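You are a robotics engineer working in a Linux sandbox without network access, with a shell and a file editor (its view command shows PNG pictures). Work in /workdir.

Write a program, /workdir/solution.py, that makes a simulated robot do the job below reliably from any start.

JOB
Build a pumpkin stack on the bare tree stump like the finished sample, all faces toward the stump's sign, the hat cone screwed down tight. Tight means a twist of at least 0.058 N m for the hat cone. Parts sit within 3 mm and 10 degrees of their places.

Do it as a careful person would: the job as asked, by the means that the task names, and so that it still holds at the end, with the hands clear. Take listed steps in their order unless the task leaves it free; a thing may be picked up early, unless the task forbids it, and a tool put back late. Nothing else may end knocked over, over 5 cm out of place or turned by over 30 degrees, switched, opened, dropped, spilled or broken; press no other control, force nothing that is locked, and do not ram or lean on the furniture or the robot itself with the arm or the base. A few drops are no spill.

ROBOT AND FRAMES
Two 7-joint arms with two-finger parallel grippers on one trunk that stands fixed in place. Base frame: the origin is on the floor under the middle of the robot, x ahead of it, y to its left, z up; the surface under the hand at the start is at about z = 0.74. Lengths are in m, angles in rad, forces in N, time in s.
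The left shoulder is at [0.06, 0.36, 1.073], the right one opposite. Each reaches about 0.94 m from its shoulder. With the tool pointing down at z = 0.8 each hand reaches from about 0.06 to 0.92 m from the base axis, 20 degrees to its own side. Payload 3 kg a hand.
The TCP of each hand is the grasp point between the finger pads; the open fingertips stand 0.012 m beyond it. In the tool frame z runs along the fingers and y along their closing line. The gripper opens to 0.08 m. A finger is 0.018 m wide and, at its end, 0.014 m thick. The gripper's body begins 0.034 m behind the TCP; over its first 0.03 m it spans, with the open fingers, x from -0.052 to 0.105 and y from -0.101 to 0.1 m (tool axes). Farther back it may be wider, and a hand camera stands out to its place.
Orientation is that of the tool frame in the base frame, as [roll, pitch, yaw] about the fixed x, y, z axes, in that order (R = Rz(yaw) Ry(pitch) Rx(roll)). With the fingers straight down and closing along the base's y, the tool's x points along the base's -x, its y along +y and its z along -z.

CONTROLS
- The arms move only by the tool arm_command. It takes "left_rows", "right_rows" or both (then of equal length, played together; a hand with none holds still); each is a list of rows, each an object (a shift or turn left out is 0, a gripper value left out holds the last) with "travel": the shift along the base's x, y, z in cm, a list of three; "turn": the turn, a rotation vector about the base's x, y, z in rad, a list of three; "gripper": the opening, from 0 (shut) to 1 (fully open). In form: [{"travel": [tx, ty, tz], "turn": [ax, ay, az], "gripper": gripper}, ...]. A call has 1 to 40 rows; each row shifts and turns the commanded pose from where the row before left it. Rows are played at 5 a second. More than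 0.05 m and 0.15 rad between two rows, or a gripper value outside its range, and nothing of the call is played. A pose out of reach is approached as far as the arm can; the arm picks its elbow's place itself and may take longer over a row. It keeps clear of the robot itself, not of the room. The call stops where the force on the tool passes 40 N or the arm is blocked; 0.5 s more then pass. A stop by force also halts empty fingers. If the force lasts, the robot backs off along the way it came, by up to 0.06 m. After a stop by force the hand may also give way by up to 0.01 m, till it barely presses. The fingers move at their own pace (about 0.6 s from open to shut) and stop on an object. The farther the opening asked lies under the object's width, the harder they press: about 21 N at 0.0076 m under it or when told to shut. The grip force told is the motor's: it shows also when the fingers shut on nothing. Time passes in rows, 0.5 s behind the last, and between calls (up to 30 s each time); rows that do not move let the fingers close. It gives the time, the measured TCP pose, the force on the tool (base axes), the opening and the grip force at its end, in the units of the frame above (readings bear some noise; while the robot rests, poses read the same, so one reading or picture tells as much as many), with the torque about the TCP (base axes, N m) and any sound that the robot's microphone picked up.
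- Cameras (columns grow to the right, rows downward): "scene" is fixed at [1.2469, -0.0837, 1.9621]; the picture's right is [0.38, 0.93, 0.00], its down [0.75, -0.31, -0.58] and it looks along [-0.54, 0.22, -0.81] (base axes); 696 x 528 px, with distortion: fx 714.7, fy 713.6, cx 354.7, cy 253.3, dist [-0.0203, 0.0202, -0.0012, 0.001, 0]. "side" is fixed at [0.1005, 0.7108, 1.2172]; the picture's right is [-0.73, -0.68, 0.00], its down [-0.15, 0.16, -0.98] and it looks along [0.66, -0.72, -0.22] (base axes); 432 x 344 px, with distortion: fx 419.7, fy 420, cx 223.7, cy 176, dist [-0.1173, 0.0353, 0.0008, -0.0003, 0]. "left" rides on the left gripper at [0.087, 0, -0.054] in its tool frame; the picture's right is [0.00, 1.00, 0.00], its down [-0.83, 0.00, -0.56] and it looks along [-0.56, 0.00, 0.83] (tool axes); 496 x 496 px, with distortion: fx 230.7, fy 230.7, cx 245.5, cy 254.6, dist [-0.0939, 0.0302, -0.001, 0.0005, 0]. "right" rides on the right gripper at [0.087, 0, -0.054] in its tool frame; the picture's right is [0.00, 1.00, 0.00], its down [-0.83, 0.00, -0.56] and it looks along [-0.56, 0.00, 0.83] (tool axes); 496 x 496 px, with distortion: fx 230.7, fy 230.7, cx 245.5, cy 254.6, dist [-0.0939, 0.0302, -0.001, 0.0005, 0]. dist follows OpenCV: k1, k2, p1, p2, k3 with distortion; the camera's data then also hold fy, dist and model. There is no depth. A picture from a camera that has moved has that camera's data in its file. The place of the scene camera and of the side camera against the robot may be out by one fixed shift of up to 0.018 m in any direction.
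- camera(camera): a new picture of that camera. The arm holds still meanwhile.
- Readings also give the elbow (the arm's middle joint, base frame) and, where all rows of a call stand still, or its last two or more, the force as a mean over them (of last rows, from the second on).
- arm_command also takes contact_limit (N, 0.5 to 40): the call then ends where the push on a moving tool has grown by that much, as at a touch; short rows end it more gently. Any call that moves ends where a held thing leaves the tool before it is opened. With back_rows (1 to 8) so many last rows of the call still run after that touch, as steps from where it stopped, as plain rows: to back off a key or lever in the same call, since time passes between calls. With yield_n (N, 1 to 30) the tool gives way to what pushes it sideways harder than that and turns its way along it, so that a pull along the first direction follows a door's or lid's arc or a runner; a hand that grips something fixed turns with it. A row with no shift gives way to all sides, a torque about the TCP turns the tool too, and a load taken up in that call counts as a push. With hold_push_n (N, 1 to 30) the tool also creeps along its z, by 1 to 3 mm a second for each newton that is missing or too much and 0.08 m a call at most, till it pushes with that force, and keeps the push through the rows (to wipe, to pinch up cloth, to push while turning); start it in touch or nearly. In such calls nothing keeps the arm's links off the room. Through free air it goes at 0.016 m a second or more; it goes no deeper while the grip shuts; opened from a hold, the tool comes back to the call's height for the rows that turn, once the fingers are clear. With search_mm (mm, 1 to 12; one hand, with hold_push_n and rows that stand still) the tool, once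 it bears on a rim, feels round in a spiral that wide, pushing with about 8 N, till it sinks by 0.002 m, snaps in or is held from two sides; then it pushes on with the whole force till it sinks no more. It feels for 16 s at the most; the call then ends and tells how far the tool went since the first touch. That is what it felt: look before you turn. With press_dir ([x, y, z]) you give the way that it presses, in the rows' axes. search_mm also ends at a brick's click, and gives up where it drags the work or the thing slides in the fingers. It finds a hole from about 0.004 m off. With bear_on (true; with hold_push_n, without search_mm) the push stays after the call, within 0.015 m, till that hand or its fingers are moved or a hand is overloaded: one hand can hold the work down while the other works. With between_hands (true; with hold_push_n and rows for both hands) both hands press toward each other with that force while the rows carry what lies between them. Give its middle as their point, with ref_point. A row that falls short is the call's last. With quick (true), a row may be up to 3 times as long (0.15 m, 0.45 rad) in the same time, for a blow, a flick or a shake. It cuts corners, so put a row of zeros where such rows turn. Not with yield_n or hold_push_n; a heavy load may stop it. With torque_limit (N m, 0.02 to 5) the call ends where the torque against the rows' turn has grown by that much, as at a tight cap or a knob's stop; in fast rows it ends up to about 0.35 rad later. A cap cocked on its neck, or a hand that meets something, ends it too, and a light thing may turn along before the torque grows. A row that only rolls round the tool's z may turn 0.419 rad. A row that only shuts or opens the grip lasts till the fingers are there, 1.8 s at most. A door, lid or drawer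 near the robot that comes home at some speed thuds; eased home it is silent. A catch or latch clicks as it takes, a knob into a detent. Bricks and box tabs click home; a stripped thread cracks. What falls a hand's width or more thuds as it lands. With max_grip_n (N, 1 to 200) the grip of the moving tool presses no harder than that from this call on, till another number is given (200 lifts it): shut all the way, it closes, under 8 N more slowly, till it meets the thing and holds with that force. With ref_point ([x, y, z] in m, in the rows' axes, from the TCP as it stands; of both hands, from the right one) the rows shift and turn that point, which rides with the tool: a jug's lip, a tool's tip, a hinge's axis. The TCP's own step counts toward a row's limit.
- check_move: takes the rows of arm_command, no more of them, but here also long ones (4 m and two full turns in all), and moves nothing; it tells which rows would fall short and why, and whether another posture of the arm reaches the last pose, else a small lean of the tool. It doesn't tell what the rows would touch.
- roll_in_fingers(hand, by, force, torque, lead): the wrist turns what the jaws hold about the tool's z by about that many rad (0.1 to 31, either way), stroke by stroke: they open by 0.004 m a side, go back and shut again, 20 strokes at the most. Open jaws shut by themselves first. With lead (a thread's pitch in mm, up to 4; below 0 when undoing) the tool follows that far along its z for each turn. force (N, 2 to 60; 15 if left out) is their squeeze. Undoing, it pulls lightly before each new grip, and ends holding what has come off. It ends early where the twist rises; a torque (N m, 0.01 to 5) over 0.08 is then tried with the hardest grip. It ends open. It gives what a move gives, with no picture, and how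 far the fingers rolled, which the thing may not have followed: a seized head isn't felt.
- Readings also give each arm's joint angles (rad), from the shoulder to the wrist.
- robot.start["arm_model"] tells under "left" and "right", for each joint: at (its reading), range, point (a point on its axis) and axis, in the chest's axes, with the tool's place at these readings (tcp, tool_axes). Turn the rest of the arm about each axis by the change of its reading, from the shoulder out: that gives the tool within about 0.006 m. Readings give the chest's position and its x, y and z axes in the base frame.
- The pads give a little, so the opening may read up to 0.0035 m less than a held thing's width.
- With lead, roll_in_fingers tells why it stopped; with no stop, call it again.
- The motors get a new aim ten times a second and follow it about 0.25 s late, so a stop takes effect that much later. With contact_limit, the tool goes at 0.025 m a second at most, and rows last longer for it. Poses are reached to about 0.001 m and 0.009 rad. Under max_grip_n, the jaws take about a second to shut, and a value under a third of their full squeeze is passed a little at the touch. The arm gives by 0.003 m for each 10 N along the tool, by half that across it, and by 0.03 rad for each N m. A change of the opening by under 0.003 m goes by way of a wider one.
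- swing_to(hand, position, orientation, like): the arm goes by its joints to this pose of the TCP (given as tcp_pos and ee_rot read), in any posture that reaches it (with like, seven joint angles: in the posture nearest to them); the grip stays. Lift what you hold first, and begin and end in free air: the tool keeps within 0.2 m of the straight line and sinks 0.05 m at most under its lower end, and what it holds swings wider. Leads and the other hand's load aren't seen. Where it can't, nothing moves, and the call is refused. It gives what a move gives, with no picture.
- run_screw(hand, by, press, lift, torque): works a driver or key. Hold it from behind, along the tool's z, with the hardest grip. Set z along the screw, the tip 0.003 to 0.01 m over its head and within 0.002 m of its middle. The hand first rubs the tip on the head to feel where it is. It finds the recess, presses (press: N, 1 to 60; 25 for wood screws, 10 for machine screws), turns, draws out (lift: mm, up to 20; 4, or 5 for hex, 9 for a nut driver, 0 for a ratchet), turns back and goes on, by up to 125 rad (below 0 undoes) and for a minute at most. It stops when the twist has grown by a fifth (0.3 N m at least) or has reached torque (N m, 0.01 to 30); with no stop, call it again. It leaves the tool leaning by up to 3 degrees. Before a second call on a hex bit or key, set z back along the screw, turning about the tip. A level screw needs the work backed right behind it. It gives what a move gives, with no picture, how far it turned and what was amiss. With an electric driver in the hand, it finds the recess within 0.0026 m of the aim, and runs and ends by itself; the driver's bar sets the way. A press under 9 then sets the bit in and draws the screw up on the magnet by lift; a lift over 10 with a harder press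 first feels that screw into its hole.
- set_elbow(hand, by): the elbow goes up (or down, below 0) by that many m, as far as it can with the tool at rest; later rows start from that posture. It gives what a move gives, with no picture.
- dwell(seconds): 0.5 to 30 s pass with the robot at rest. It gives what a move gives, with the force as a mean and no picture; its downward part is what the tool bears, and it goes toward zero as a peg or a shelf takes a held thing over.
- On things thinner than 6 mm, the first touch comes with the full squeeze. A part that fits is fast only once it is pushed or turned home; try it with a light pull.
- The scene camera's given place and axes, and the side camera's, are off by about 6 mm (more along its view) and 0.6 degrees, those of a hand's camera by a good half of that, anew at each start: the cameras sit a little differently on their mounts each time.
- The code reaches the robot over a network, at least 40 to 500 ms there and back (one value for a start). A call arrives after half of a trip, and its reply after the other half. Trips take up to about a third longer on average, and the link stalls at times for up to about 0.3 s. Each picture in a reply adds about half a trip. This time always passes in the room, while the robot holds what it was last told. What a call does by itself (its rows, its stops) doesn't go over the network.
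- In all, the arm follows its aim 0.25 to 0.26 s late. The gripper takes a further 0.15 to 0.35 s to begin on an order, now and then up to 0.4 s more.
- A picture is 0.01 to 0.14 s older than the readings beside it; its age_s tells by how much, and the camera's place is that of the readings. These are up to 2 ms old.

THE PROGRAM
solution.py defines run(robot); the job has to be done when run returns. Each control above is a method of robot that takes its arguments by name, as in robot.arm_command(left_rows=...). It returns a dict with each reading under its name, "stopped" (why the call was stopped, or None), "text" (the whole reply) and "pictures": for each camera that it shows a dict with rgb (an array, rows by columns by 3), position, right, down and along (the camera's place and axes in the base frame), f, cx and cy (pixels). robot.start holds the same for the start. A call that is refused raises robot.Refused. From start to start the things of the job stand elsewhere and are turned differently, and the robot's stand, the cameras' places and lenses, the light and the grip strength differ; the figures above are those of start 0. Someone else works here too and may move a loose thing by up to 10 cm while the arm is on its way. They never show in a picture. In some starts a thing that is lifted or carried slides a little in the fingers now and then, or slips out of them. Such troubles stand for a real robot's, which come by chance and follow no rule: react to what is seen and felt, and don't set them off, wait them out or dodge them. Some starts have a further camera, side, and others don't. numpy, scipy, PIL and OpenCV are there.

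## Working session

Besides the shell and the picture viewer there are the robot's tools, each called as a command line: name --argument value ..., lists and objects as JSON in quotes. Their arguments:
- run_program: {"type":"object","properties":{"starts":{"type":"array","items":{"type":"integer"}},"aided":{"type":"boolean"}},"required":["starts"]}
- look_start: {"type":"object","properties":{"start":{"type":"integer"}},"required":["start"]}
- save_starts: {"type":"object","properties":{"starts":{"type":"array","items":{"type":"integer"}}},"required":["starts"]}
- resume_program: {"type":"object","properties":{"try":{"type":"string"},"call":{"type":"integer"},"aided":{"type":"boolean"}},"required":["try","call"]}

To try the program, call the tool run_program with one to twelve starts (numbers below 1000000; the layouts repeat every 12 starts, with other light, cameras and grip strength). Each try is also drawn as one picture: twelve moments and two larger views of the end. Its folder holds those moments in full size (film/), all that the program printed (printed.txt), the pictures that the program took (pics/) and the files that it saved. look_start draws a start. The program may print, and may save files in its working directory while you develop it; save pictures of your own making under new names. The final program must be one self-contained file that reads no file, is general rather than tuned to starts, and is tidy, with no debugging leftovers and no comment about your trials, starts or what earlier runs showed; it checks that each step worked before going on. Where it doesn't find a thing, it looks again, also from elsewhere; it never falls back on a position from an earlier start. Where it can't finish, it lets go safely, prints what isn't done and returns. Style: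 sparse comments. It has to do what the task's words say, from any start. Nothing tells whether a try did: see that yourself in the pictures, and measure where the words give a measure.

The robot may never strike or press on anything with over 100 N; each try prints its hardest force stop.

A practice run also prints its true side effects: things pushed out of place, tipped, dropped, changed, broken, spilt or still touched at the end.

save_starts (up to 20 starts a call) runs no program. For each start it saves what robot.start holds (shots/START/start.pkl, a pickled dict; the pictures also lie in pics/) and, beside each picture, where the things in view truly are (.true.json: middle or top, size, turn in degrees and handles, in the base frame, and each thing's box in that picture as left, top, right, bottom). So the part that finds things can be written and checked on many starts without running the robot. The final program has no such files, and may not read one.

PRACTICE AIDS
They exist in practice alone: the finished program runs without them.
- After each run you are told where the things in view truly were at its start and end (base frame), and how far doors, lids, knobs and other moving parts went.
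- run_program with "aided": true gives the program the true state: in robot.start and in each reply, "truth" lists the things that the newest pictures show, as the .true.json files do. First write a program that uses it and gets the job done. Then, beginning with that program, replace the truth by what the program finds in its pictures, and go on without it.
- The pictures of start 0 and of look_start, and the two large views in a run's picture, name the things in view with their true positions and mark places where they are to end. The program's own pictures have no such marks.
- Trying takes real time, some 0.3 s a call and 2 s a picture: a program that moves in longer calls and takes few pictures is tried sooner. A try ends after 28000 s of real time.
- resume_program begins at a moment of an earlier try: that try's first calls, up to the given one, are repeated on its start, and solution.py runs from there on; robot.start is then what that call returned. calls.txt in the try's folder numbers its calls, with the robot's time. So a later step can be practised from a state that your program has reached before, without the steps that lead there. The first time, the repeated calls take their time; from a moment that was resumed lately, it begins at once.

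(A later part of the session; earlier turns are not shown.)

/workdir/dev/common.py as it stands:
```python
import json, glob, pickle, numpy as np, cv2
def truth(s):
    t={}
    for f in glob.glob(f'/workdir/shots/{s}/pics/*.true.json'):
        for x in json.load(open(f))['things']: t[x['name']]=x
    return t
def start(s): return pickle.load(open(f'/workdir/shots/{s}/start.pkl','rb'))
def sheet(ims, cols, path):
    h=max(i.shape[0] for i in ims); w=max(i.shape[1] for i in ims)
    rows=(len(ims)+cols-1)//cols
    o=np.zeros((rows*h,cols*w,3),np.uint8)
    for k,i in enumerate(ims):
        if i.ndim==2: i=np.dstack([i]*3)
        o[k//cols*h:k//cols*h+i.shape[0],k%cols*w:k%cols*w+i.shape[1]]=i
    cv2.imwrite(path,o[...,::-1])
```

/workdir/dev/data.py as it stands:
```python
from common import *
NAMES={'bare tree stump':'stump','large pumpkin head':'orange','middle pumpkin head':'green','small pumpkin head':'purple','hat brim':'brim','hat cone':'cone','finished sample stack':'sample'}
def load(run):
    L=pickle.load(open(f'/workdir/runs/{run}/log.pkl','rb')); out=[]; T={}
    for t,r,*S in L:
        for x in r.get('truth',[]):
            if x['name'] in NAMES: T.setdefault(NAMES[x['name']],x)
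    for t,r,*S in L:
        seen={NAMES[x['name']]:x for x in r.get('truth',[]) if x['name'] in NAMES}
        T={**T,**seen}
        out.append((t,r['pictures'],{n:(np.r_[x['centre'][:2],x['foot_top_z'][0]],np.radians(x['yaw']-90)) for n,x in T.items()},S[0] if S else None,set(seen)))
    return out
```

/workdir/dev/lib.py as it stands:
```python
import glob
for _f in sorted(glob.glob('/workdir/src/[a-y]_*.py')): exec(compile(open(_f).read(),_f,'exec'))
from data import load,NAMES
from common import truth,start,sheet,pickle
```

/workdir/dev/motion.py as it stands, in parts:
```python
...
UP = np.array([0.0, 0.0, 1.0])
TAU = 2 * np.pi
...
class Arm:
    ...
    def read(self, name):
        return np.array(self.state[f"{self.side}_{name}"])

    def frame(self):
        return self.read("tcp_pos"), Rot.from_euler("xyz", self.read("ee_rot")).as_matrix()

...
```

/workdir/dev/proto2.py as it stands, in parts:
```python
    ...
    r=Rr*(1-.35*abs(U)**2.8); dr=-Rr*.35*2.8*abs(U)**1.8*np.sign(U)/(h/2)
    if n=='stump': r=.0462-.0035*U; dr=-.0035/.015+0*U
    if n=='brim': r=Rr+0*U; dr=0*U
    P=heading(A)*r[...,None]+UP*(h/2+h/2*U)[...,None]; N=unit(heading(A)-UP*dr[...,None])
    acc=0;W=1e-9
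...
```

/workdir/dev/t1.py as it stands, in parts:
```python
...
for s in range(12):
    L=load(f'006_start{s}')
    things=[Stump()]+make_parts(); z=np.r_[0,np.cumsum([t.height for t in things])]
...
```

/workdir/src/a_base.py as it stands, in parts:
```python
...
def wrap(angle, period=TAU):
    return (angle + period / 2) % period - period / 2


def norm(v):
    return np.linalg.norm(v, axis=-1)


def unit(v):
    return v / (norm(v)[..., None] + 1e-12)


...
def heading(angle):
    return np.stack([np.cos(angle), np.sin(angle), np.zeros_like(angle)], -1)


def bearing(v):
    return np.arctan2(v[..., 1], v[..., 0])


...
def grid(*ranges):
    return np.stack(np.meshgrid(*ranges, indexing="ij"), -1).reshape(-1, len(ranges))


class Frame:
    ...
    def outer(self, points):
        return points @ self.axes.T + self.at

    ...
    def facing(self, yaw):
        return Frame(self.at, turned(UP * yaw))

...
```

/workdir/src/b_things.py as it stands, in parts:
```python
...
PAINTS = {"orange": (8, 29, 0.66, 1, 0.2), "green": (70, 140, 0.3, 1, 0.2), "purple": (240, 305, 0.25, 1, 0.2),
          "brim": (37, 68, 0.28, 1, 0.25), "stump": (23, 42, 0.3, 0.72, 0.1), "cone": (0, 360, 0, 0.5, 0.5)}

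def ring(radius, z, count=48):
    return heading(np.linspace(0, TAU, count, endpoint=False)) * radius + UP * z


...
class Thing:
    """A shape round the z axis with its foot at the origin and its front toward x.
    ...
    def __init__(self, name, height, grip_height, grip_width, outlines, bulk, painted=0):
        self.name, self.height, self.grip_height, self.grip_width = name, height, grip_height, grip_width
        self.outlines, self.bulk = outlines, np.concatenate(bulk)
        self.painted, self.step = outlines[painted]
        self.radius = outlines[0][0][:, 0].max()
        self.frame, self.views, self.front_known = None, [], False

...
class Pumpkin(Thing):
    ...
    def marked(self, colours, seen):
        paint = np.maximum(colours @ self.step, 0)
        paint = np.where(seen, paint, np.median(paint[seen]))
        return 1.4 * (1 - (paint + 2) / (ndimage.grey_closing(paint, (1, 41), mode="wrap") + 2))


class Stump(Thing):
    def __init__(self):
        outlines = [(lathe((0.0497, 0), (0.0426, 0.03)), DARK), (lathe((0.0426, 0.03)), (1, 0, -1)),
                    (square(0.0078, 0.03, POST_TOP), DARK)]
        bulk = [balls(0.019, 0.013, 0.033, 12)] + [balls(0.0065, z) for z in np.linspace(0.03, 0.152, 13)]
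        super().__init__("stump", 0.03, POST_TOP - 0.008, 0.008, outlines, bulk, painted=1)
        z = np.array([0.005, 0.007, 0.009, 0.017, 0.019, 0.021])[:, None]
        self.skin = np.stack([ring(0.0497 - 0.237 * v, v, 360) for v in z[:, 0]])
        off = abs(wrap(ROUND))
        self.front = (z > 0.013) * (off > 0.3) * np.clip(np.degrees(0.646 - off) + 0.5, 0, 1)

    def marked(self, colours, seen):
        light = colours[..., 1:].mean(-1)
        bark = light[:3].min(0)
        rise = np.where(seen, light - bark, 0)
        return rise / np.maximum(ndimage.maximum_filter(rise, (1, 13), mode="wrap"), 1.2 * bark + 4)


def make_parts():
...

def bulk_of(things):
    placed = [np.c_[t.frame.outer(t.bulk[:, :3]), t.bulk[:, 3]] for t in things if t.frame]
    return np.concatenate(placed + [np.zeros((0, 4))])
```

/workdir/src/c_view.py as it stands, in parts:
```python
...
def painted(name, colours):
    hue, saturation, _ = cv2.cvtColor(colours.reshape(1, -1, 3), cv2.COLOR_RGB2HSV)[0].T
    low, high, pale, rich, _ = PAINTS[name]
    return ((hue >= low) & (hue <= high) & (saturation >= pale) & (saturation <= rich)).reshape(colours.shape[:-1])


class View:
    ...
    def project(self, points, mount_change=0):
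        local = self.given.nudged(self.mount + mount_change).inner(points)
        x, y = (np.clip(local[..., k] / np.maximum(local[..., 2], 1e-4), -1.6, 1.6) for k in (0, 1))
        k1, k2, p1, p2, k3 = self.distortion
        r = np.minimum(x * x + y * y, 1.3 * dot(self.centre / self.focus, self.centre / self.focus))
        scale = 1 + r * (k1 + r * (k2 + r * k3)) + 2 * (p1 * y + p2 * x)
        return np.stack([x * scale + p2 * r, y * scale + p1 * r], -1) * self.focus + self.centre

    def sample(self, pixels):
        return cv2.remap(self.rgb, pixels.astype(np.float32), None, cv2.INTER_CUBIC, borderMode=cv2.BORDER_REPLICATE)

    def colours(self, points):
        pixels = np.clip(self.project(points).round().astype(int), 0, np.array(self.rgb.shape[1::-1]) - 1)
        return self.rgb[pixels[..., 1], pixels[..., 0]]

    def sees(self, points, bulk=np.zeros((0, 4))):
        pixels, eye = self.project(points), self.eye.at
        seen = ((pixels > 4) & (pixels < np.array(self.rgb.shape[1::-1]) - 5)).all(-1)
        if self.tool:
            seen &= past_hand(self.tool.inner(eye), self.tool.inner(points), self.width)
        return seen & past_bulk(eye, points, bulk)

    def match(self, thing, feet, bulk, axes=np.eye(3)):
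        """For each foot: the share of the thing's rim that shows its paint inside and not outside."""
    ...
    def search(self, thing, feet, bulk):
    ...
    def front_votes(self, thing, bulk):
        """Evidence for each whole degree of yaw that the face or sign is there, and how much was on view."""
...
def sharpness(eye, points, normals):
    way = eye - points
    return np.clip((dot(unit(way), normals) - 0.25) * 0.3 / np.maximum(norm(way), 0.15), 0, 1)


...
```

View /workdir/dev/a.png

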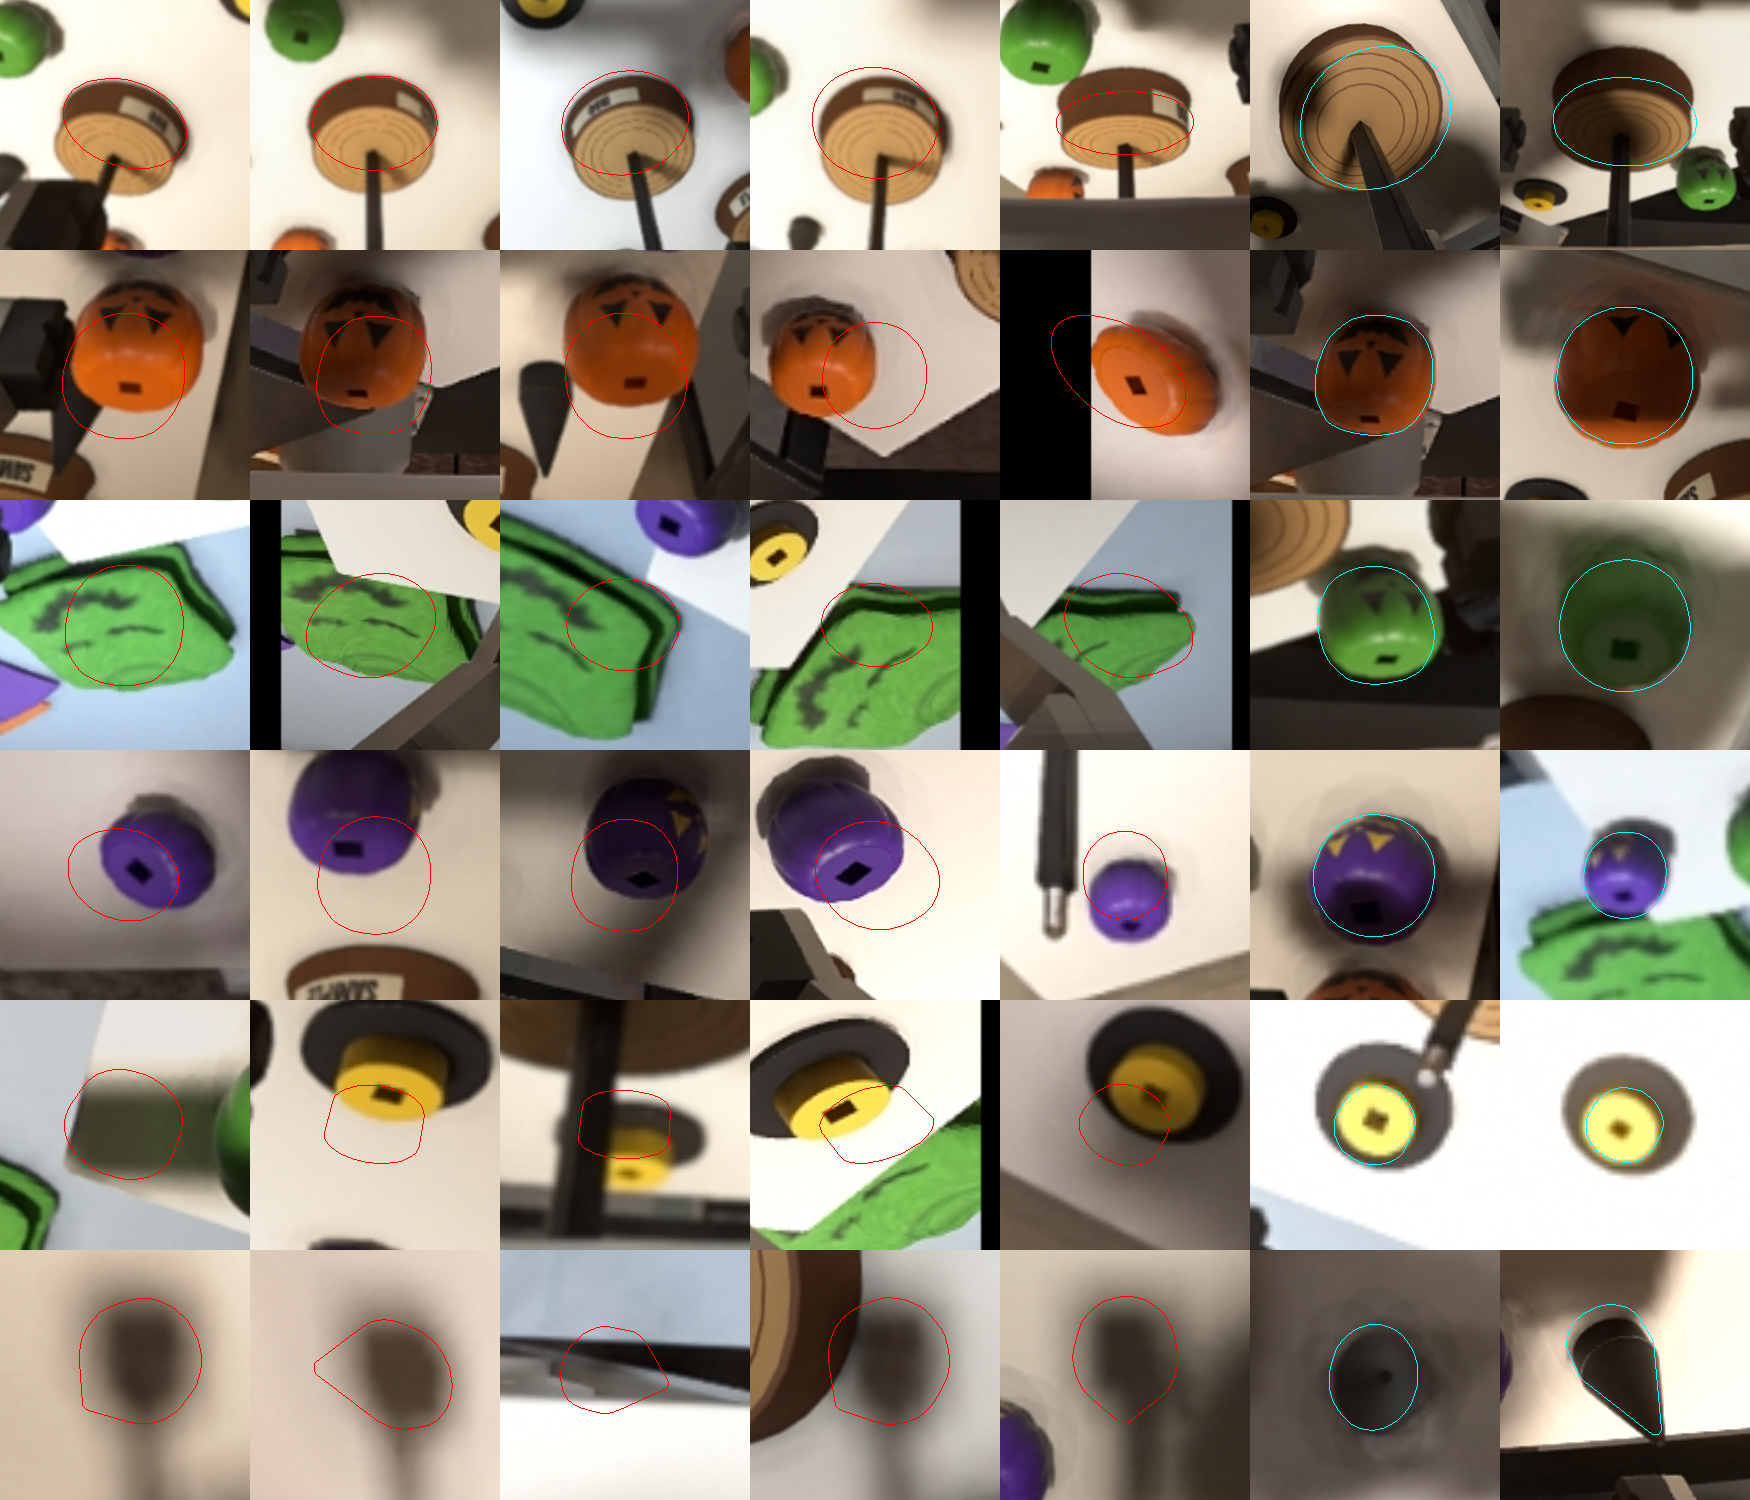

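```bash
cd /workdir/src && python - <<'E'
s=open('b_things.py').read()
s=s.replace('''def bulk_of(things):''','''def stacked(things):
    """Give each thing its seat in the stack and return the whole stack as one thing."""
    outlines, bulk, seat = [], [], 0.0
    for thing in things:
        outlines += [(shape + UP * seat, step) for shape, step in thing.outlines if len(shape) > 8]
        bulk.append(thing.bulk + [0, 0, seat, 0.002])
        thing.seat, seat = seat, seat + thing.height
    return Thing("sample", seat, 0, 0, outlines, bulk)


def bulk_of(things):''')
s=s.replace("self.frame, self.views, self.front_known = None, [], False","self.seat, self.frame, self.views, self.front_known = 0.0, None, [], False")
open('b_things.py','w').write(s)
E
cat > d_scene.py <<'E'
NEARBY = grid(np.linspace(-0.009, 0.009, 7), np.linspace(-0.009, 0.009, 7), [0])
ON_TABLE = np.diag([0.01, 0.01, 0, 0, 0, 0.2])[[0, 1, 5]]


def own_modes(twists):
    return np.stack([0 * twists, twists], 1)


def peak(spots, scores):
    best = spots[np.argmax(scores)]
    return spots[(scores > 0.95 * scores.max()) & (norm(spots - best) < 0.015)].mean(0)


def patch(centre, half, step=0.003):
    return centre + grid(np.arange(-half, half, step), np.arange(-half, half, step), [0])


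class Scene:
    def __init__(self):
        self.stump, self.parts = Stump(), make_parts()
        self.sample = stacked([self.stump] + self.parts)
        self.loose, self.built = [self.stump] + self.parts, []
        self.centre = self.spots = self.sides = self.wall = None

    def bulk(self, *without):
        for part in self.built:
            part.frame = self.stump.frame and self.stump.frame @ Frame(UP * part.seat)
        return bulk_of(t for t in [self.sample] + self.loose + self.built if t not in without)

    def margin(self, points):
        return (self.sides[:, 3] - points @ self.sides[:, :3].T).min(-1)

    def find_roughly(self, views, spots):
        """Place the work area from how large the coloured things look."""
        places = []
        for view, thing in itertools.product(views, self.loose[:-1]):
            scores = view.search(thing, spots, bulk_of([]))
            if scores.max() > 0.8:
                thing.frame = Frame(peak(spots, scores))
                fit([(thing, [view], bulk_of([]))], own_modes(0.1 * np.eye(6)[:3]), (5, 3, 2))
                places.append(thing.frame.at)
                thing.frame = None
        if len(places) > 1:
            self.centre = np.median(places, 0)
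        return len(places) > 1

    def find_table(self, views):
        """Fit a rectangle to the bright top; the side with plaster beyond it stands at the wall."""
        angles, reach = ROUND[::2], np.arange(0.05, 0.34, 0.004)
        out = heading(angles)[:, None, None]
        points = self.centre + out * reach[:, None] + np.cross(UP, out) * np.linspace(-0.11, 0.11, 23)[:, None, None]
        steps = 0
        for view in views:
            light = np.log(view.colours(points)[..., 0] + 30)
            steps += (np.clip(light[..., :-2] - light[..., 2:], -0.1, 0.15) * view.sees(points)[..., 1:-1]).mean(1)
        four = np.argmax(steps.max(1).reshape(4, -1).sum(0)) + np.arange(4) * 45
        normals, spans = heading(angles[four]), reach[1:-1][steps[four].argmax(1)]
        self.sides = np.c_[normals, normals @ self.centre + spans]
        self.centre = self.centre + spans @ normals / 2
        spots = patch(self.centre, 0.3)
        self.spots = spots[self.margin(spots) > 0]

        def plaster(side):
            plane = grid([side[3] - side[:3] @ self.centre + 0.04], np.linspace(-0.15, 0.15, 9), [0, 0.03, 0.06, 0.09])
            plane = Frame(self.centre).facing(bearing(side)).outer(plane)
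            return sum((painted("wall", v.colours(plane)) & v.sees(plane)).sum() for v in views) / (
                sum(v.sees(plane).sum() for v in views) + 5)

        self.wall = max(self.sides, key=plaster) + [0, 0, 0, 0.02]

    def find_sample(self, views):
        scores = sum(v.search(part, self.spots + UP * part.seat, bulk_of([])) for v in views for part in self.parts[:3])
        self.sample.frame, self.sample.views = Frame(peak(self.spots, scores)), list(views)
        return scores.max() > 0.6 * len(views)

    def track(self, view):
        for thing in self.loose:
            bulk, needed = self.bulk(thing), 0.7
            if thing.frame:
                shown = view.sees(thing.frame.outer(thing.painted), bulk).mean()
                if view.match(thing, thing.frame.at + NEARBY, bulk, thing.frame.axes).max() > max(0.4, 0.55 * shown):
                    thing.views.append(view)
                    continue
                if shown > 0.75:
                    thing.frame = None
                else:
                    needed = 0.9
            spots = self.spots
            for other in [self.sample] + self.loose:
                if other.frame and other is not thing:
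                    spots = spots[norm(spots - other.frame.at) > other.radius + thing.radius - 0.008]
            scores = view.search(thing, spots, bulk)
            if scores.max() > needed:
                thing.frame, thing.views, thing.front_known = Frame(peak(spots, scores)), [view], False

    def calibrate(self):
        """Fit the camera's seat on the hand and the table's height along with all places."""
        things = [t for t in [self.sample] + self.loose if t.frame]
        modes = np.zeros((7 + 2 * len(things), 1 + len(things), 6))
        modes[:6, 0] = np.diag([0.004] * 3 + [0.008] * 3)
        modes[6, 1:, 2] = 0.02
        for k in range(len(things)):
            modes[7 + 2 * k:9 + 2 * k, 1 + k] = ON_TABLE[:2]
        fit([(t, t.views, self.bulk(t)) for t in things], modes, (7, 4, 2.5, 2))
        self.centre[2] = self.spots[:, 2] = self.sample.frame.at[2]

    def refine(self, thing):
        bulk, views = self.bulk(thing), thing.views[-8:]
        fit([(thing, views, bulk)], own_modes(ON_TABLE[:2]), (7, 4, 2))
        if thing.name == "cone":
            thing.front_known = True
            return
        if thing is not self.stump:
            corners = 0
            for view in views:
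                rim = thing.frame.outer(ring(0.0052, thing.height, 360))
                shade = view.sample(view.project(rim)[None])[0] @ thing.outlines[-1][1]
                corners -= view.sees(rim, bulk).all() * (shade @ np.exp(4j * ROUND))
            thing.frame = thing.frame.facing(thing.frame.yaw + np.angle(corners) / 4)
            thing.dbg = thing.frame.yaw
            fit([(thing, views, bulk)], own_modes(ON_TABLE), (2, 1.5))
        if thing.name == "brim":
            thing.front_known = True
            return
        votes, shown = sum(view.front_votes(thing, bulk) for view in thing.views)
        thing.votes = votes, shown, thing.frame.yaw
        options = np.arange(0, 360, 1 if thing is self.stump else 90)
        best = options[np.argmax(votes[options])]
        thing.frame = thing.frame.facing(thing.frame.yaw + ROUND[best])


E
cd ../dev; cat >> lib.py <<'E'
np.set_printoptions(suppress=True,linewidth=200)
def hview(l,mount):
    side,p=list(l[1].items())[0]; S=l[3]
    return View(p,mount,Frame(S[side+'_tcp_pos'],Rot.from_euler('xyz',S[side+'_ee_rot']).as_matrix()),S[side+'_width'])
E
cat > t2.py <<'E'
from lib import *
import time,sys
for s in range(12):
    L=load(f'006_start{s}'); t0=time.time()
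    sc=Scene(); mount=np.zeros(6)
    ok=sc.find_roughly([View(L[0][1]['scene'])],grid(np.arange(.2,1.1,.005),np.arange(-.8,.8,.005),[.85])); c0=sc.centre.copy()
    V=[hview(l,mount) for l in L[1:]]
    sc.find_roughly(V[:3],patch(sc.centre,.3)); c1=sc.centre.copy()
    sc.find_table(V[:3]); ok2=sc.find_sample(V[:3]); T=L[3][2]
    S=Frame(T['sample'][0]).facing(T['sample'][1])
    print(s,ok,ok2,c0.round(3),c1.round(3),'sample',((sc.sample.frame.at-S.at)*1e3).round(),'sides',sorted((round(np.degrees(wrap(bearing(q)-S.yaw+.5)-.5)),round(1e3*(q[3]-q[:3]@S.at))) for q in sc.sides),'wall',round(np.degrees(wrap(bearing(sc.wall)-S.yaw))),round(time.time()-t0,1))
    for v in V[:3]: sc.track(v)
    sc.calibrate(); print('  ',(mount*1e3).round(1),sc.centre[2].round(4),end=' ')
    for v in V[3:]: sc.track(v); sc.sample.views.append(v)
    sc.calibrate(); print((mount*1e3).round(1),sc.centre[2].round(4),round(time.time()-t0,1)); T=L[-1][2]
    o=''
    for t in sc.loose:
        if not t.frame: o+=t.name+' lost '; continue
        sc.refine(t); e=np.degrees(wrap(t.frame.yaw-T[t.name][1],TAU/4 if t.name=='brim' else TAU))
        o+=f"{t.name[0]}{len(t.views)} {((t.frame.at-T[t.name][0])[:2]*1e3).round(1)}"+(f" {e:.1f}" if t.name!='cone' else '')
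        if hasattr(t,'dbg'): o+=f"/{np.degrees(wrap(t.dbg-T[t.name][1],TAU/4)):.1f}"
        if hasattr(t,'votes'):
            v,w,y=t.votes; k=round(np.degrees(t.frame.yaw-y))%360; o+=f" ({v[k]:.2f}/{w[k]:.2f} {max(v[(k+q)%360] for q in(90,180,270)):.2f})"
        o+=' | '
    print('  ',o)
E
python t2.py
```

```text
Traceback (most recent call last):
  File "/workdir/dev/t2.py", line 9, in <module>
    sc.find_table(V[:3]); ok2=sc.find_sample(V[:3]); T=L[3][2]
    ~~~~~~~~~~~~~^^^^^^^
  File "/workdir/src/d_scene.py", line 69, in find_table
    self.wall = max(self.sides, key=plaster) + [0, 0, 0, 0.02]
                ~~~^^^^^^^^^^^^^^^^^^^^^^^^^
  File "/workdir/src/d_scene.py", line 66, in plaster
    return sum((painted("wall", v.colours(plane)) & v.sees(plane)).sum() for v in views) / (
           ~~~^^^^^^^^^^^^^^^^^^^^^^^^^^^^^^^^^^^^^^^^^^^^^^^^^^^^^^^^^^^^^^^^^^^^^^^^^^
  File "/workdir/src/d_scene.py", line 66, in <genexpr>
    return sum((painted("wall", v.colours(plane)) & v.sees(plane)).sum() for v in views) / (
                ~~~~~~~^^^^^^^^^^^^^^^^^^^^^^^^^^
  File "/workdir/src/c_view.py", line 18, in painted
    low, high, pale, rich, _ = PAINTS[name]
                               ~~~~~~^^^^^^
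KeyError: 'wall'
```

```bash
cd /workdir/dev; sed -i 's/"cone": (0, 360, 0, 0.5, 0.5)}/"cone": (0, 360, 0, 0.5, 0.5),\n          "wall": (22, 45, 0.2, 0.62, 0)}/' ../src/b_things.py; sed -i 's/        self.wall = max(self.sides, key=plaster)/        self.dbg = np.sort([plaster(q) for q in self.sides]).round(2)\n&/' ../src/d_scene.py; sed -i "s/'wall',/'wall',sc.dbg,/" t2.py; python t2.py
```

```text
0 True True [0.633 0.255 0.863] [0.671 0.213 0.874] sample [-2. -1. -6.] sides [(-179, 71), (-89, 125), (1, 341), (91, 271)] wall [0.15 0.23 0.57 0.84] -179 1.5
   [ 2.6  3.8 -1.2 -1.1  4.5  2.5] 0.8809 [ 3.2  2.7  0.4 -2.8  1.   6.3] 0.8807 3.4
   s15 [-0.3 -0.1] -1.0 (1.56/1.82 -0.27) | o12 [-0.4 -0.4] -179.0/-0.0 (0.00/-0.00 -0.00) | g16 [-0.8 -0.7] -2.6/0.5 (0.32/1.31 -0.07) | p13 [-0.8  0.1] 0.1/-0.1 (0.10/0.16 -0.29) | brim lost c14 [-0.2  0.4] | 
1 True True [0.714 0.206 0.861] [0.732 0.192 0.876] sample [-4.  2. -4.] sides [(-181, 74), (-91, 120), (-1, 318), (89, 272)] wall [0.  0.  0.1 0.4] 179 1.2
   [ 3.5  4.8 -0.7 -0.5 -8.8 -5.3] 0.8798 [ 2.5  3.6 -0.3 -3.3 -6.8 -2.4] 0.88 3.5
   s14 [-0.8  0.7] 1.0 (1.33/1.59 -0.09) | o12 [-0.3 -0.2] -1.1/-0.3 (0.28/0.53 -0.24) | g15 [-0.5  0.1] 0.4/-0.9 (0.12/0.62 0.00) | p13 [-0.3 -0.1] -3.9/-0.9 (1.29/2.78 0.00) | b13 [-0.1  0.4] 2.4/-0.8 | c1 [-0.6  0.6] | 
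2 True True [ 0.606 -0.215  0.888] [ 0.482 -0.364  0.872] sample [ 5.  5. -8.] sides [(-180, 83), (-90, 125), (0, 313), (90, 271)] wall [0.23 0.27 0.61 0.86] -180 1.4
   [-4.9  1.2 -2.9  2.8 -1.7  5.4] 0.8805 [-3.4  0.7 -1.9  1.3 -4.7 -0.9] 0.8806 3.4
   s14 [-0.3 -0.3] 0.0 (0.31/0.36 -0.37) | o12 [-0.  -0.7] 1.6/1.0 (0.00/0.01 -0.00) | g11 [-0.4  0.1] -1.4/-0.6 (0.02/0.71 -0.12) | p13 [-0.4 -0.3] 0.3/0.8 (0.19/0.25 0.00) | b14 [-0.8 -0.5] -0.9/-0.5 | c1 [-0.  -0.4] | 
3 True True [ 0.575 -0.365  0.887] [ 0.565 -0.363  0.871] sample [ 4. -0. -9.] sides [(-182, 84), (-92, 115), (-2, 312), (88, 281)] wall [0.02 0.25 0.53 0.85] 178 1.1
   [-3.4  0.6 -3.8 -4.9  7.9  0.5] 0.8808 [-3.3  0.3 -1.4 -4.1  8.7 -1.5] 0.8807 3.1
   s16 [ 0.2 -0.5] -1.0 (1.57/1.84 -0.29) | o14 [-0.3  0.3] -0.5/-0.3 (0.03/0.60 0.00) | g16 [0.  0.4] -0.0/0.4 (0.00/-0.00 -0.57) | p12 [-0.2  0.1] 1.4/0.6 (0.33/0.39 -0.68) | b12 [ 0.6 -0.2] -0.6/-0.7 | c14 [-0.5 -0.3] | 
4 True True [0.706 0.215 0.888] [0.714 0.157 0.88 ] sample [-1.  2. -0.] sides [(-181, 75), (-91, 120), (-1, 317), (89, 272)] wall [0.14 0.21 0.44 0.83] 179 1.3
   [ 0.7  1.9  5.  -3.7  1.3 -4.9] 0.8818 [ 1.2  1.4  5.8 -4.4 -1.4 -1.6] 0.8812 4.0
   s13 [ 0.7 -0.6] 0.0 (0.45/0.52 -0.07) | o11 [ 0.8 -0.7] -1.5/-0.2 (0.31/0.47 0.00) | g13 [ 0.8 -0.7] 0.6/-1.0 (0.00/-0.00 -0.16) | p15 [ 0.5 -0.5] 1.1/-0.4 (1.53/1.81 0.00) | b15 [ 0.6 -0.2] 0.2/0.0 | c12 [0.  0.1] | 
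5 True True [ 0.557 -0.241  0.884] [ 0.541 -0.318  0.875] sample [ 1.  0. -5.] sides [(-180, 74), (-90, 121), (0, 338), (90, 271)] wall [0.19 0.27 0.77 0.84] -90 1.7
   [-1.9 -0.7 -2.6 -6.2  2.6 -0.4] 0.8811 [-1.7 -0.5 -2.6 -5.8  2.1 -0.6] 0.8814 4.1
   s10 [-0.6 -0.3] -0.0 (0.95/1.17 -0.09) | o13 [-0.2 -0.5] 0.5/-0.4 (0.38/1.39 -0.01) | g14 [-0.3  0.1] -0.2/-0.0 (-0.01/0.02 -0.41) | p16 [-0.4  0.2] -0.7/-0.2 (-0.00/0.07 -0.16) | b12 [-0.4 -0.3] 1.5/-0.8 | c15 [-0.7 -0.2] | 
6 True True [0.734 0.251 0.888] [0.703 0.226 0.881] sample [-0. -1.  1.] sides [(-181, 73), (-91, 116), (-1, 335), (89, 272)] wall [0.03 0.23 0.47 0.78] 179 1.4
   [ 0.5 -1.7  1.7 -5.8 -0.4  1.6] 0.8809 [-0.9 -1.5  1.9 -4.3  3.7 -3.4] 0.8804 4.1
   s15 [-0.4  0.1] 1.0 (0.24/0.29 -0.12) | o13 [-0.9  0.2] 1.4/-0.3 (0.30/0.63 -0.18) | g12 [-1.   0.1] -3.1/-0.6 (-0.00/0.03 -0.31) | p15 [-1.2  0.4] -0.4/0.1 (0.92/1.09 -0.71) | b16 [-0.9  0.9] -0.3/0.2 | c9 [-1.   0.3] | 
7 True True [0.72  0.23  0.876] [0.753 0.209 0.879] sample [ 1.  1. -1.] sides [(-181, 75), (-91, 119), (-1, 313), (89, 273)] wall [0.05 0.25 0.45 0.76] 179 1.4
   [-3.3 -1.8  0.8 -6.5  5.6 -1.8] 0.881 [-3.5 -1.8  0.2 -6.6  6.4 -4.1] 0.881 3.8
   s13 [-0.4 -0.6] -1.0 (1.70/2.04 -0.24) | o12 [-0.8 -0.9] 0.0/0.3 (1.40/2.38 -0.00) | g13 [-0.8 -1.2] -0.3/-0.9 (0.04/0.13 -0.57) | p15 [-0.1 -1.1] -0.6/0.2 (1.20/1.46 -0.26) | b13 [-0.6 -0.6] 0.6/0.0 | c10 [-0.7 -0.3] | 
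8 True True [0.622 0.308 0.888] [0.654 0.277 0.875] sample [ 7.  7. -5.] sides [(-181, 80), (-91, 119), (-1, 312), (89, 277)] wall [0.28 0.33 0.84 0.88] -91 1.5
   [-2.3 -2.9 -3.4 -1.9  0.2  5.3] 0.8809 [-2.  -4.3 -0.7 -5.  -1.4  3.6] 0.8806 3.7
   s14 [-0.1  0.5] 2.0 (1.44/1.56 -0.00) | o17 [0.7 0.7] -0.1/0.5 (1.52/3.14 -0.10) | g1 [-27.6 -20. ] -88.6/-0.8 (0.00/-0.00 0.00) | p17 [0.1 0.8] -1.2/0.1 (1.38/1.58 -0.26) | b12 [0.4 0.5] 0.1/-1.0 | c15 [ 0.8 -0. ] | 
9 True True [0.672 0.301 0.876] [0.735 0.254 0.876] sample [ 0. -6. -4.] sides [(-179, 65), (-89, 118), (1, 331), (91, 278)] wall [0.01 0.25 0.26 0.72] -179 1.3
   [ 3.1  1.4  1.4  2.  15.5  2.2] 0.881 [ 3.3  0.6  2.4  0.1 13.9  5.4] 0.8807 3.7
   s15 [ 0.5 -1.1] 1.0 (0.49/0.57 -0.09) | o13 [-0.2 -0.8] 1.0/0.6 (0.01/0.05 -0.15) | g14 [ 0.1 -1.1] 0.2/0.1 (0.97/1.63 0.00) | p13 [-0.  -0.5] 0.1/0.2 (0.03/0.04 -0.15) | b8 [ 0.6 -0.8] 3.8/0.4 | c14 [-0.  -0.8] | 
10 True True [ 0.622 -0.275  0.889] [ 0.571 -0.32   0.869] sample [  4.   0. -11.] sides [(-180, 82), (-90, 123), (0, 334), (90, 269)] wall [0.03 0.26 0.3  0.76] -180 1.4
   [-1.2  0.1 -6.9 -3.   2.4 -3.2] 0.8805 [-1.   0.3 -6.5 -2.   1.4 -2.4] 0.8807 3.8
   s16 [0.3 0.2] -0.0 (1.51/1.72 -0.23) | o16 [0.6 0.2] -0.2/-0.3 (1.01/2.02 -0.07) | g16 [-0.1  0.4] 0.1/-0.0 (0.10/0.34 -0.63) | p12 [ 0.3 -0. ] -1.3/-0.1 (-0.00/0.01 -0.03) | b13 [ 0.8 -0.2] 0.9/0.1 | c15 [ 0.6 -0. ] | 
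11 True True [ 0.522 -0.311  0.884] [ 0.513 -0.338  0.872] sample [-2.  2. -8.] sides [(-180, 74), (-90, 121), (0, 314), (90, 271)] wall [0.16 0.26 0.6  0.84] -180 1.6
   [-0.5  3.  -4.1 -6.8  1.7 -2.8] 0.8802 [ 0.6  3.1 -4.  -6.9 -2.8  2.1] 0.8807 3.8
   s15 [ 0.  -0.6] 0.0 (0.42/0.49 -0.50) | o13 [-0.5 -0.6] -0.2/1.1 (0.62/1.68 -0.01) | g14 [-0.8 -0.3] -1.8/-0.3 (0.00/0.03 -0.07) | p11 [-0.3  0.1] 0.4/1.1 (0.01/0.02 -0.00) | b12 [-0.1  0.1] 0.3/0.8 | c14 [-0.3 -0.2] | 
```

```bash
cd /workdir/dev; python - <<'E'
s=open('../src/d_scene.py').read()
s=s.replace("            fit([(thing, views, bulk)], own_modes(ON_TABLE), (2, 1.5))\n","")
open('../src/d_scene.py','w').write(s)
E
cat > t3.py <<'E'
from lib import *
import time,sys
out=[]
for s in range(12):
    L=load(f'006_start{s}'); sc=Scene(); mount=np.zeros(6)
    V=[hview(l,mount) for l in L[1:]]; sc.centre=L[1][2]['stump'][0]
    sc.find_roughly(V[:3],patch(sc.centre,.3)); sc.find_table(V[:3]); sc.find_sample(V[:3])
    for v in V[:3]: sc.track(v)
    sc.calibrate()
    for v in V[3:]: sc.track(v); sc.sample.views.append(v)
    sc.calibrate(); T=L[-1][2]
    for t in sc.loose[:4]:
        if not t.frame or len(t.views)<3: continue
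        sc.refine(t); t.frame=t.frame.facing(T[t.name][1]); b=sc.bulk(t)
        for v in t.views:
            skin=t.frame.outer(t.skin); normals = unit(np.cross(np.roll(skin, -1, 1) - np.roll(skin, 1, 1), np.gradient(skin, axis=0)))
            w=sharpness(v.eye.at,skin,normals)*v.sees(skin,b)
            if w.any(): out.append((t.name,s,v.sample(v.project(skin)),w))
pickle.dump(out,open('skins.pkl','wb'))
E
python t3.py; cat > t4.py <<'E'
from lib import *
D=pickle.load(open('skins.pkl','rb')); TH={t.name:t for t in [Stump()]+make_parts()}; ims=[]
for n in ('stump','orange','green','purple'):
    t=TH[n]; R=[]; P=[]
    for m,s,c,w in D:
        if m!=n: continue
        k=np.clip(t.marked(c,w>0),0,1)
        v,sh=np.fft.irfft((np.fft.rfft([w*(2*k-1),w])*np.fft.rfft(t.front/t.front.sum()).conj()).sum(1))
        j=np.argmax(np.roll(v,20)[:41]); y=np.roll(v,21)[j:j+3]
        R.append([v[0],sh[0],j-20+.5*(y[0]-y[2])/min(y[0]-2*y[1]+y[2],-1e-9),*v[90::90],*sh[90::90]]); P.append((c,k,w))
    R=np.array(R); print(n)
    for lo,hi in ((.01,.03),(.03,.06),(.06,.12),(.12,.25),(.25,2)):
        a=(R[:,1]>lo)&(R[:,1]<=hi); b=(R[:,6:]>lo)&(R[:,6:]<=hi)
        print('  ',lo,a.sum(),'face',np.percentile(R[a,0]/R[a,1],[0,10,50]).round(2),'blank',np.percentile(R[:,3:6][b]/R[:,6:][b],[50,95,100]).round(2),'yaw',np.percentile(R[a,2],[0,16,50,84,100]).round(1))
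    I=np.flatnonzero(R[:,1]>.08); I=I[np.argsort(R[I,0]/R[I,1])]
    for i in list(I[:6])+list(I[[len(I)//2,-1]]):
        c,k,w=P[i]; k=np.dstack([k*255*(w>0),k*255*(w>0),t.front*255.])
        ims.append(cv2.resize(np.roll(np.clip(np.r_[c*1.5,k],0,255),100,1)[:,:200].astype(np.uint8),(400,120),interpolation=cv2.INTER_NEAREST))
sheet(ims,4,'a.png')
E
python t4.py
```

```text
stump
   0.01 11 face [-0.19  0.48  0.61] blank [-0.79 -0.11  0.14] yaw [-1.  -0.6  0.7  1.3 16.5]
   0.03 9 face [0.18 0.33 0.81] blank [-0.77  0.1   0.48] yaw [-4.  -1.4  0.6  1.8  2.2]
   0.06 27 face [0.62 0.71 0.83] blank [-0.76 -0.1   0.19] yaw [-2.1 -1.8  1.1  2.4  2.9]
   0.12 19 face [0.77 0.81 0.84] blank [-0.8  -0.12  0.02] yaw [-2.  -1.5  0.5  2.3  3. ]
   0.25 18 face [0.8  0.81 0.86] blank [-0.69 -0.24 -0.06] yaw [-5.8 -1.6 -0.1  1.4  2.9]
orange
   0.01 15 face [-0.47 -0.29  0.09] blank [-0.94 -0.63 -0.53] yaw [-22.9 -13.2  -0.9   0.8   1.9]
   0.03 20 face [-0.35 -0.12  0.21] blank [-0.95 -0.67 -0.63] yaw [-27.2  -1.8  -0.3   0.8   2.5]
   0.06 9 face [-0.24 -0.14  0.16] blank [-0.96 -0.63 -0.54] yaw [-1155700.7       -4.6       -1.7       -1.         1. ]
   0.12 20 face [-0.54 -0.29  0.25] blank [-0.95 -0.81 -0.69] yaw [-3.4 -2.2 -0.5  1.2  1.9]
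   0.25 21 face [0.16 0.23 0.41] blank [-0.96 -0.86 -0.82] yaw [-0.7 -0.3  0.3  0.8  1.5]
green
   0.01 8 face [-0.56 -0.48  0.13] blank [-0.92 -0.4  -0.22] yaw [-26.3 -10.8  -0.5   0.6  18.5]
   0.03 7 face [-0.21 -0.2   0.  ] blank [-0.91 -0.52 -0.45] yaw [-3.6 -2.3 -1.   0.3  2.6]
   0.06 8 face [-0.06  0.02  0.14] blank [-0.91 -0.57 -0.02] yaw [-4.9 -3.5 -2.4 -1.7  0.6]
   0.12 10 face [-0.13 -0.02  0.18] blank [-0.94 -0.67 -0.54] yaw [-2.4 -2.1 -0.4  0.1  1.2]
   0.25 4 face [0.01 0.16 0.62] blank [-0.92 -0.77 -0.61] yaw [-1.3 -0.9 -0.5  0.1  0.6]
purple
   0.01 16 face [-0.3  -0.1   0.29] blank [-0.89 -0.36 -0.27] yaw [-18.   -1.2   0.7   2.7  37.2]
   0.03 9 face [0.09 0.23 0.71] blank [-0.89 -0.37  0.02] yaw [-1.5 -0.3  0.4  1.1  2.6]
   0.06 12 face [0.21 0.3  0.61] blank [-0.85 -0.57 -0.17] yaw [-2.  -0.4  1.   2.   2.7]
   0.12 11 face [0.08 0.43 0.8 ] blank [-0.89 -0.8  -0.61] yaw [-1.2  0.3  1.3  2.   2.8]
   0.25 14 face [0.61 0.71 0.85] blank [-0.94 -0.84 -0.74] yaw [-2.4 -1.1  0.3  1.7  3.6]
```

View /workdir/dev/a.png

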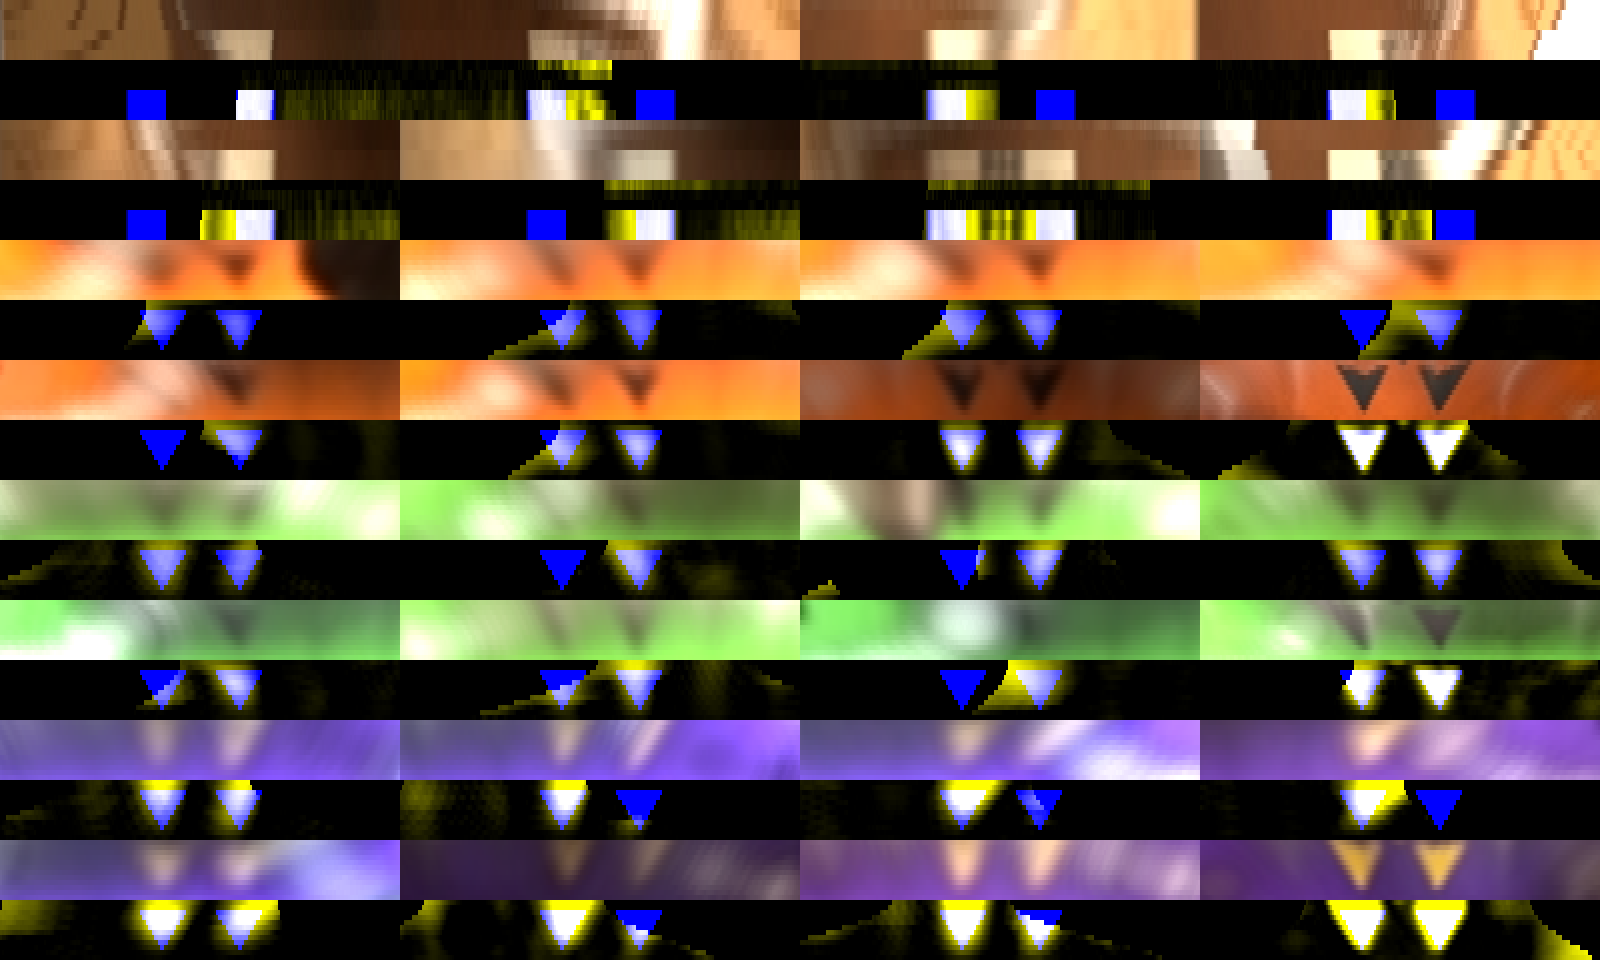

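```bash
cd /workdir/dev; python - <<'E'
s=open('../src/b_things.py').read()
s=s.replace("return 1.4 * (1 - (paint","return 2 * (1 - (paint")
s=s.replace('''        off = abs(wrap(ROUND))
        self.front = (z > 0.013) * (off > 0.3) * np.clip(np.degrees(0.646 - off) + 0.5, 0, 1)''','''        self.front = (z > 0.013) * np.clip(37.5 - np.degrees(abs(wrap(ROUND))), 0, 1)''')
s=s.replace('''        rise = np.where(seen, light - bark, 0)
''','''        rise = ndimage.grey_closing(np.where(seen, light - bark, 0), (1, 27), mode="wrap")
''')
open('../src/b_things.py','w').write(s)
s=open('t4.py').read()
s=s.replace("    I=np.flat","    if n=='stump':\n        sd=np.array([(w[3:,37].sum()-w[3:,-37].sum())/(w[3:,37].sum()+w[3:,-37].sum()+1e-9) for c,k,w in P]); a=R[:,1]>.04; print('edge',np.polyfit(sd[a],R[a,2],1))\n    I=np.flat",1)
open('t4.py','w').write(s)
E
python t4.py
```

```text
stump
   0.01 7 face [0.48 0.53 0.73] blank [-0.78 -0.2   0.19] yaw [-0.9  0.3  0.9  2.3 23.4]
   0.03 7 face [-0.06  0.36  0.71] blank [-0.59  0.29  0.47] yaw [-1.7 -0.4  0.8  1.3  1.4]
   0.06 22 face [0.34 0.67 0.76] blank [-0.62 -0.06  0.14] yaw [-1.2 -0.6  0.2  1.2  1.6]
   0.12 21 face [0.64 0.81 0.9 ] blank [-0.75  0.02  0.27] yaw [-19.   -0.1   0.4   1.   38.1]
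   0.25 20 face [0.65 0.86 0.91] blank [-0.69 -0.09  0.06] yaw [-1.2 -0.8  0.   0.9  1.2]
edge [0.1763187  0.49639107]
orange
   0.01 15 face [-0.24  0.02  0.53] blank [-0.91 -0.47 -0.32] yaw [-17.   -0.9  -0.3   0.8   1.4]
   0.03 20 face [-0.07  0.25  0.67] blank [-0.93 -0.53 -0.47] yaw [-5.4 -0.8  0.   0.6  1.6]
   0.06 9 face [0.09 0.23 0.56] blank [-0.94 -0.47 -0.34] yaw [-3.9 -2.7 -1.2  0.4  0.9]
   0.12 20 face [-0.34  0.01  0.64] blank [-0.92 -0.72 -0.56] yaw [-2.5 -1.5 -0.2  1.   1.7]
   0.25 21 face [0.57 0.64 0.76] blank [-0.94 -0.8  -0.75] yaw [-0.7 -0.2  0.3  0.8  1.3]
green
   0.01 8 face [-0.37 -0.25  0.57] blank [-0.89 -0.14  0.12] yaw [-26.3  -3.3  -0.6   0.4   1.8]
   0.03 7 face [0.12 0.13 0.35] blank [-0.87 -0.32 -0.21] yaw [-2.2 -1.1 -0.3  0.5  1.9]
   0.06 8 face [0.33 0.34 0.55] blank [-0.87 -0.39  0.41] yaw [-2.7 -2.3 -1.9 -1.   0.2]
   0.12 10 face [0.24 0.38 0.6 ] blank [-0.91 -0.53 -0.35] yaw [-1.8 -1.6 -0.3  0.3  0.9]
   0.25 4 face [0.42 0.51 0.82] blank [-0.89 -0.68 -0.45] yaw [-1.1 -0.8 -0.4  0.2  0.6]
purple
   0.01 16 face [-0.02  0.25  0.68] blank [-0.84 -0.09  0.04] yaw [-3.2 -0.3  0.8  3.1  4.4]
   0.03 9 face [0.38 0.63 0.93] blank [-0.85 -0.1   0.45] yaw [-1.7 -0.5  1.   1.8  2.1]
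   0.06 12 face [0.57 0.61 0.83] blank [-0.79 -0.39  0.18] yaw [-1.3 -0.7  0.8  2.2  3.3]
   0.12 11 face [0.46 0.64 0.92] blank [-0.85 -0.72 -0.45] yaw [-1.5  0.4  1.1  1.2  2.5]
   0.25 14 face [0.82 0.86 0.94] blank [-0.91 -0.77 -0.63] yaw [-2.5 -1.2  0.2  1.4  3. ]
```

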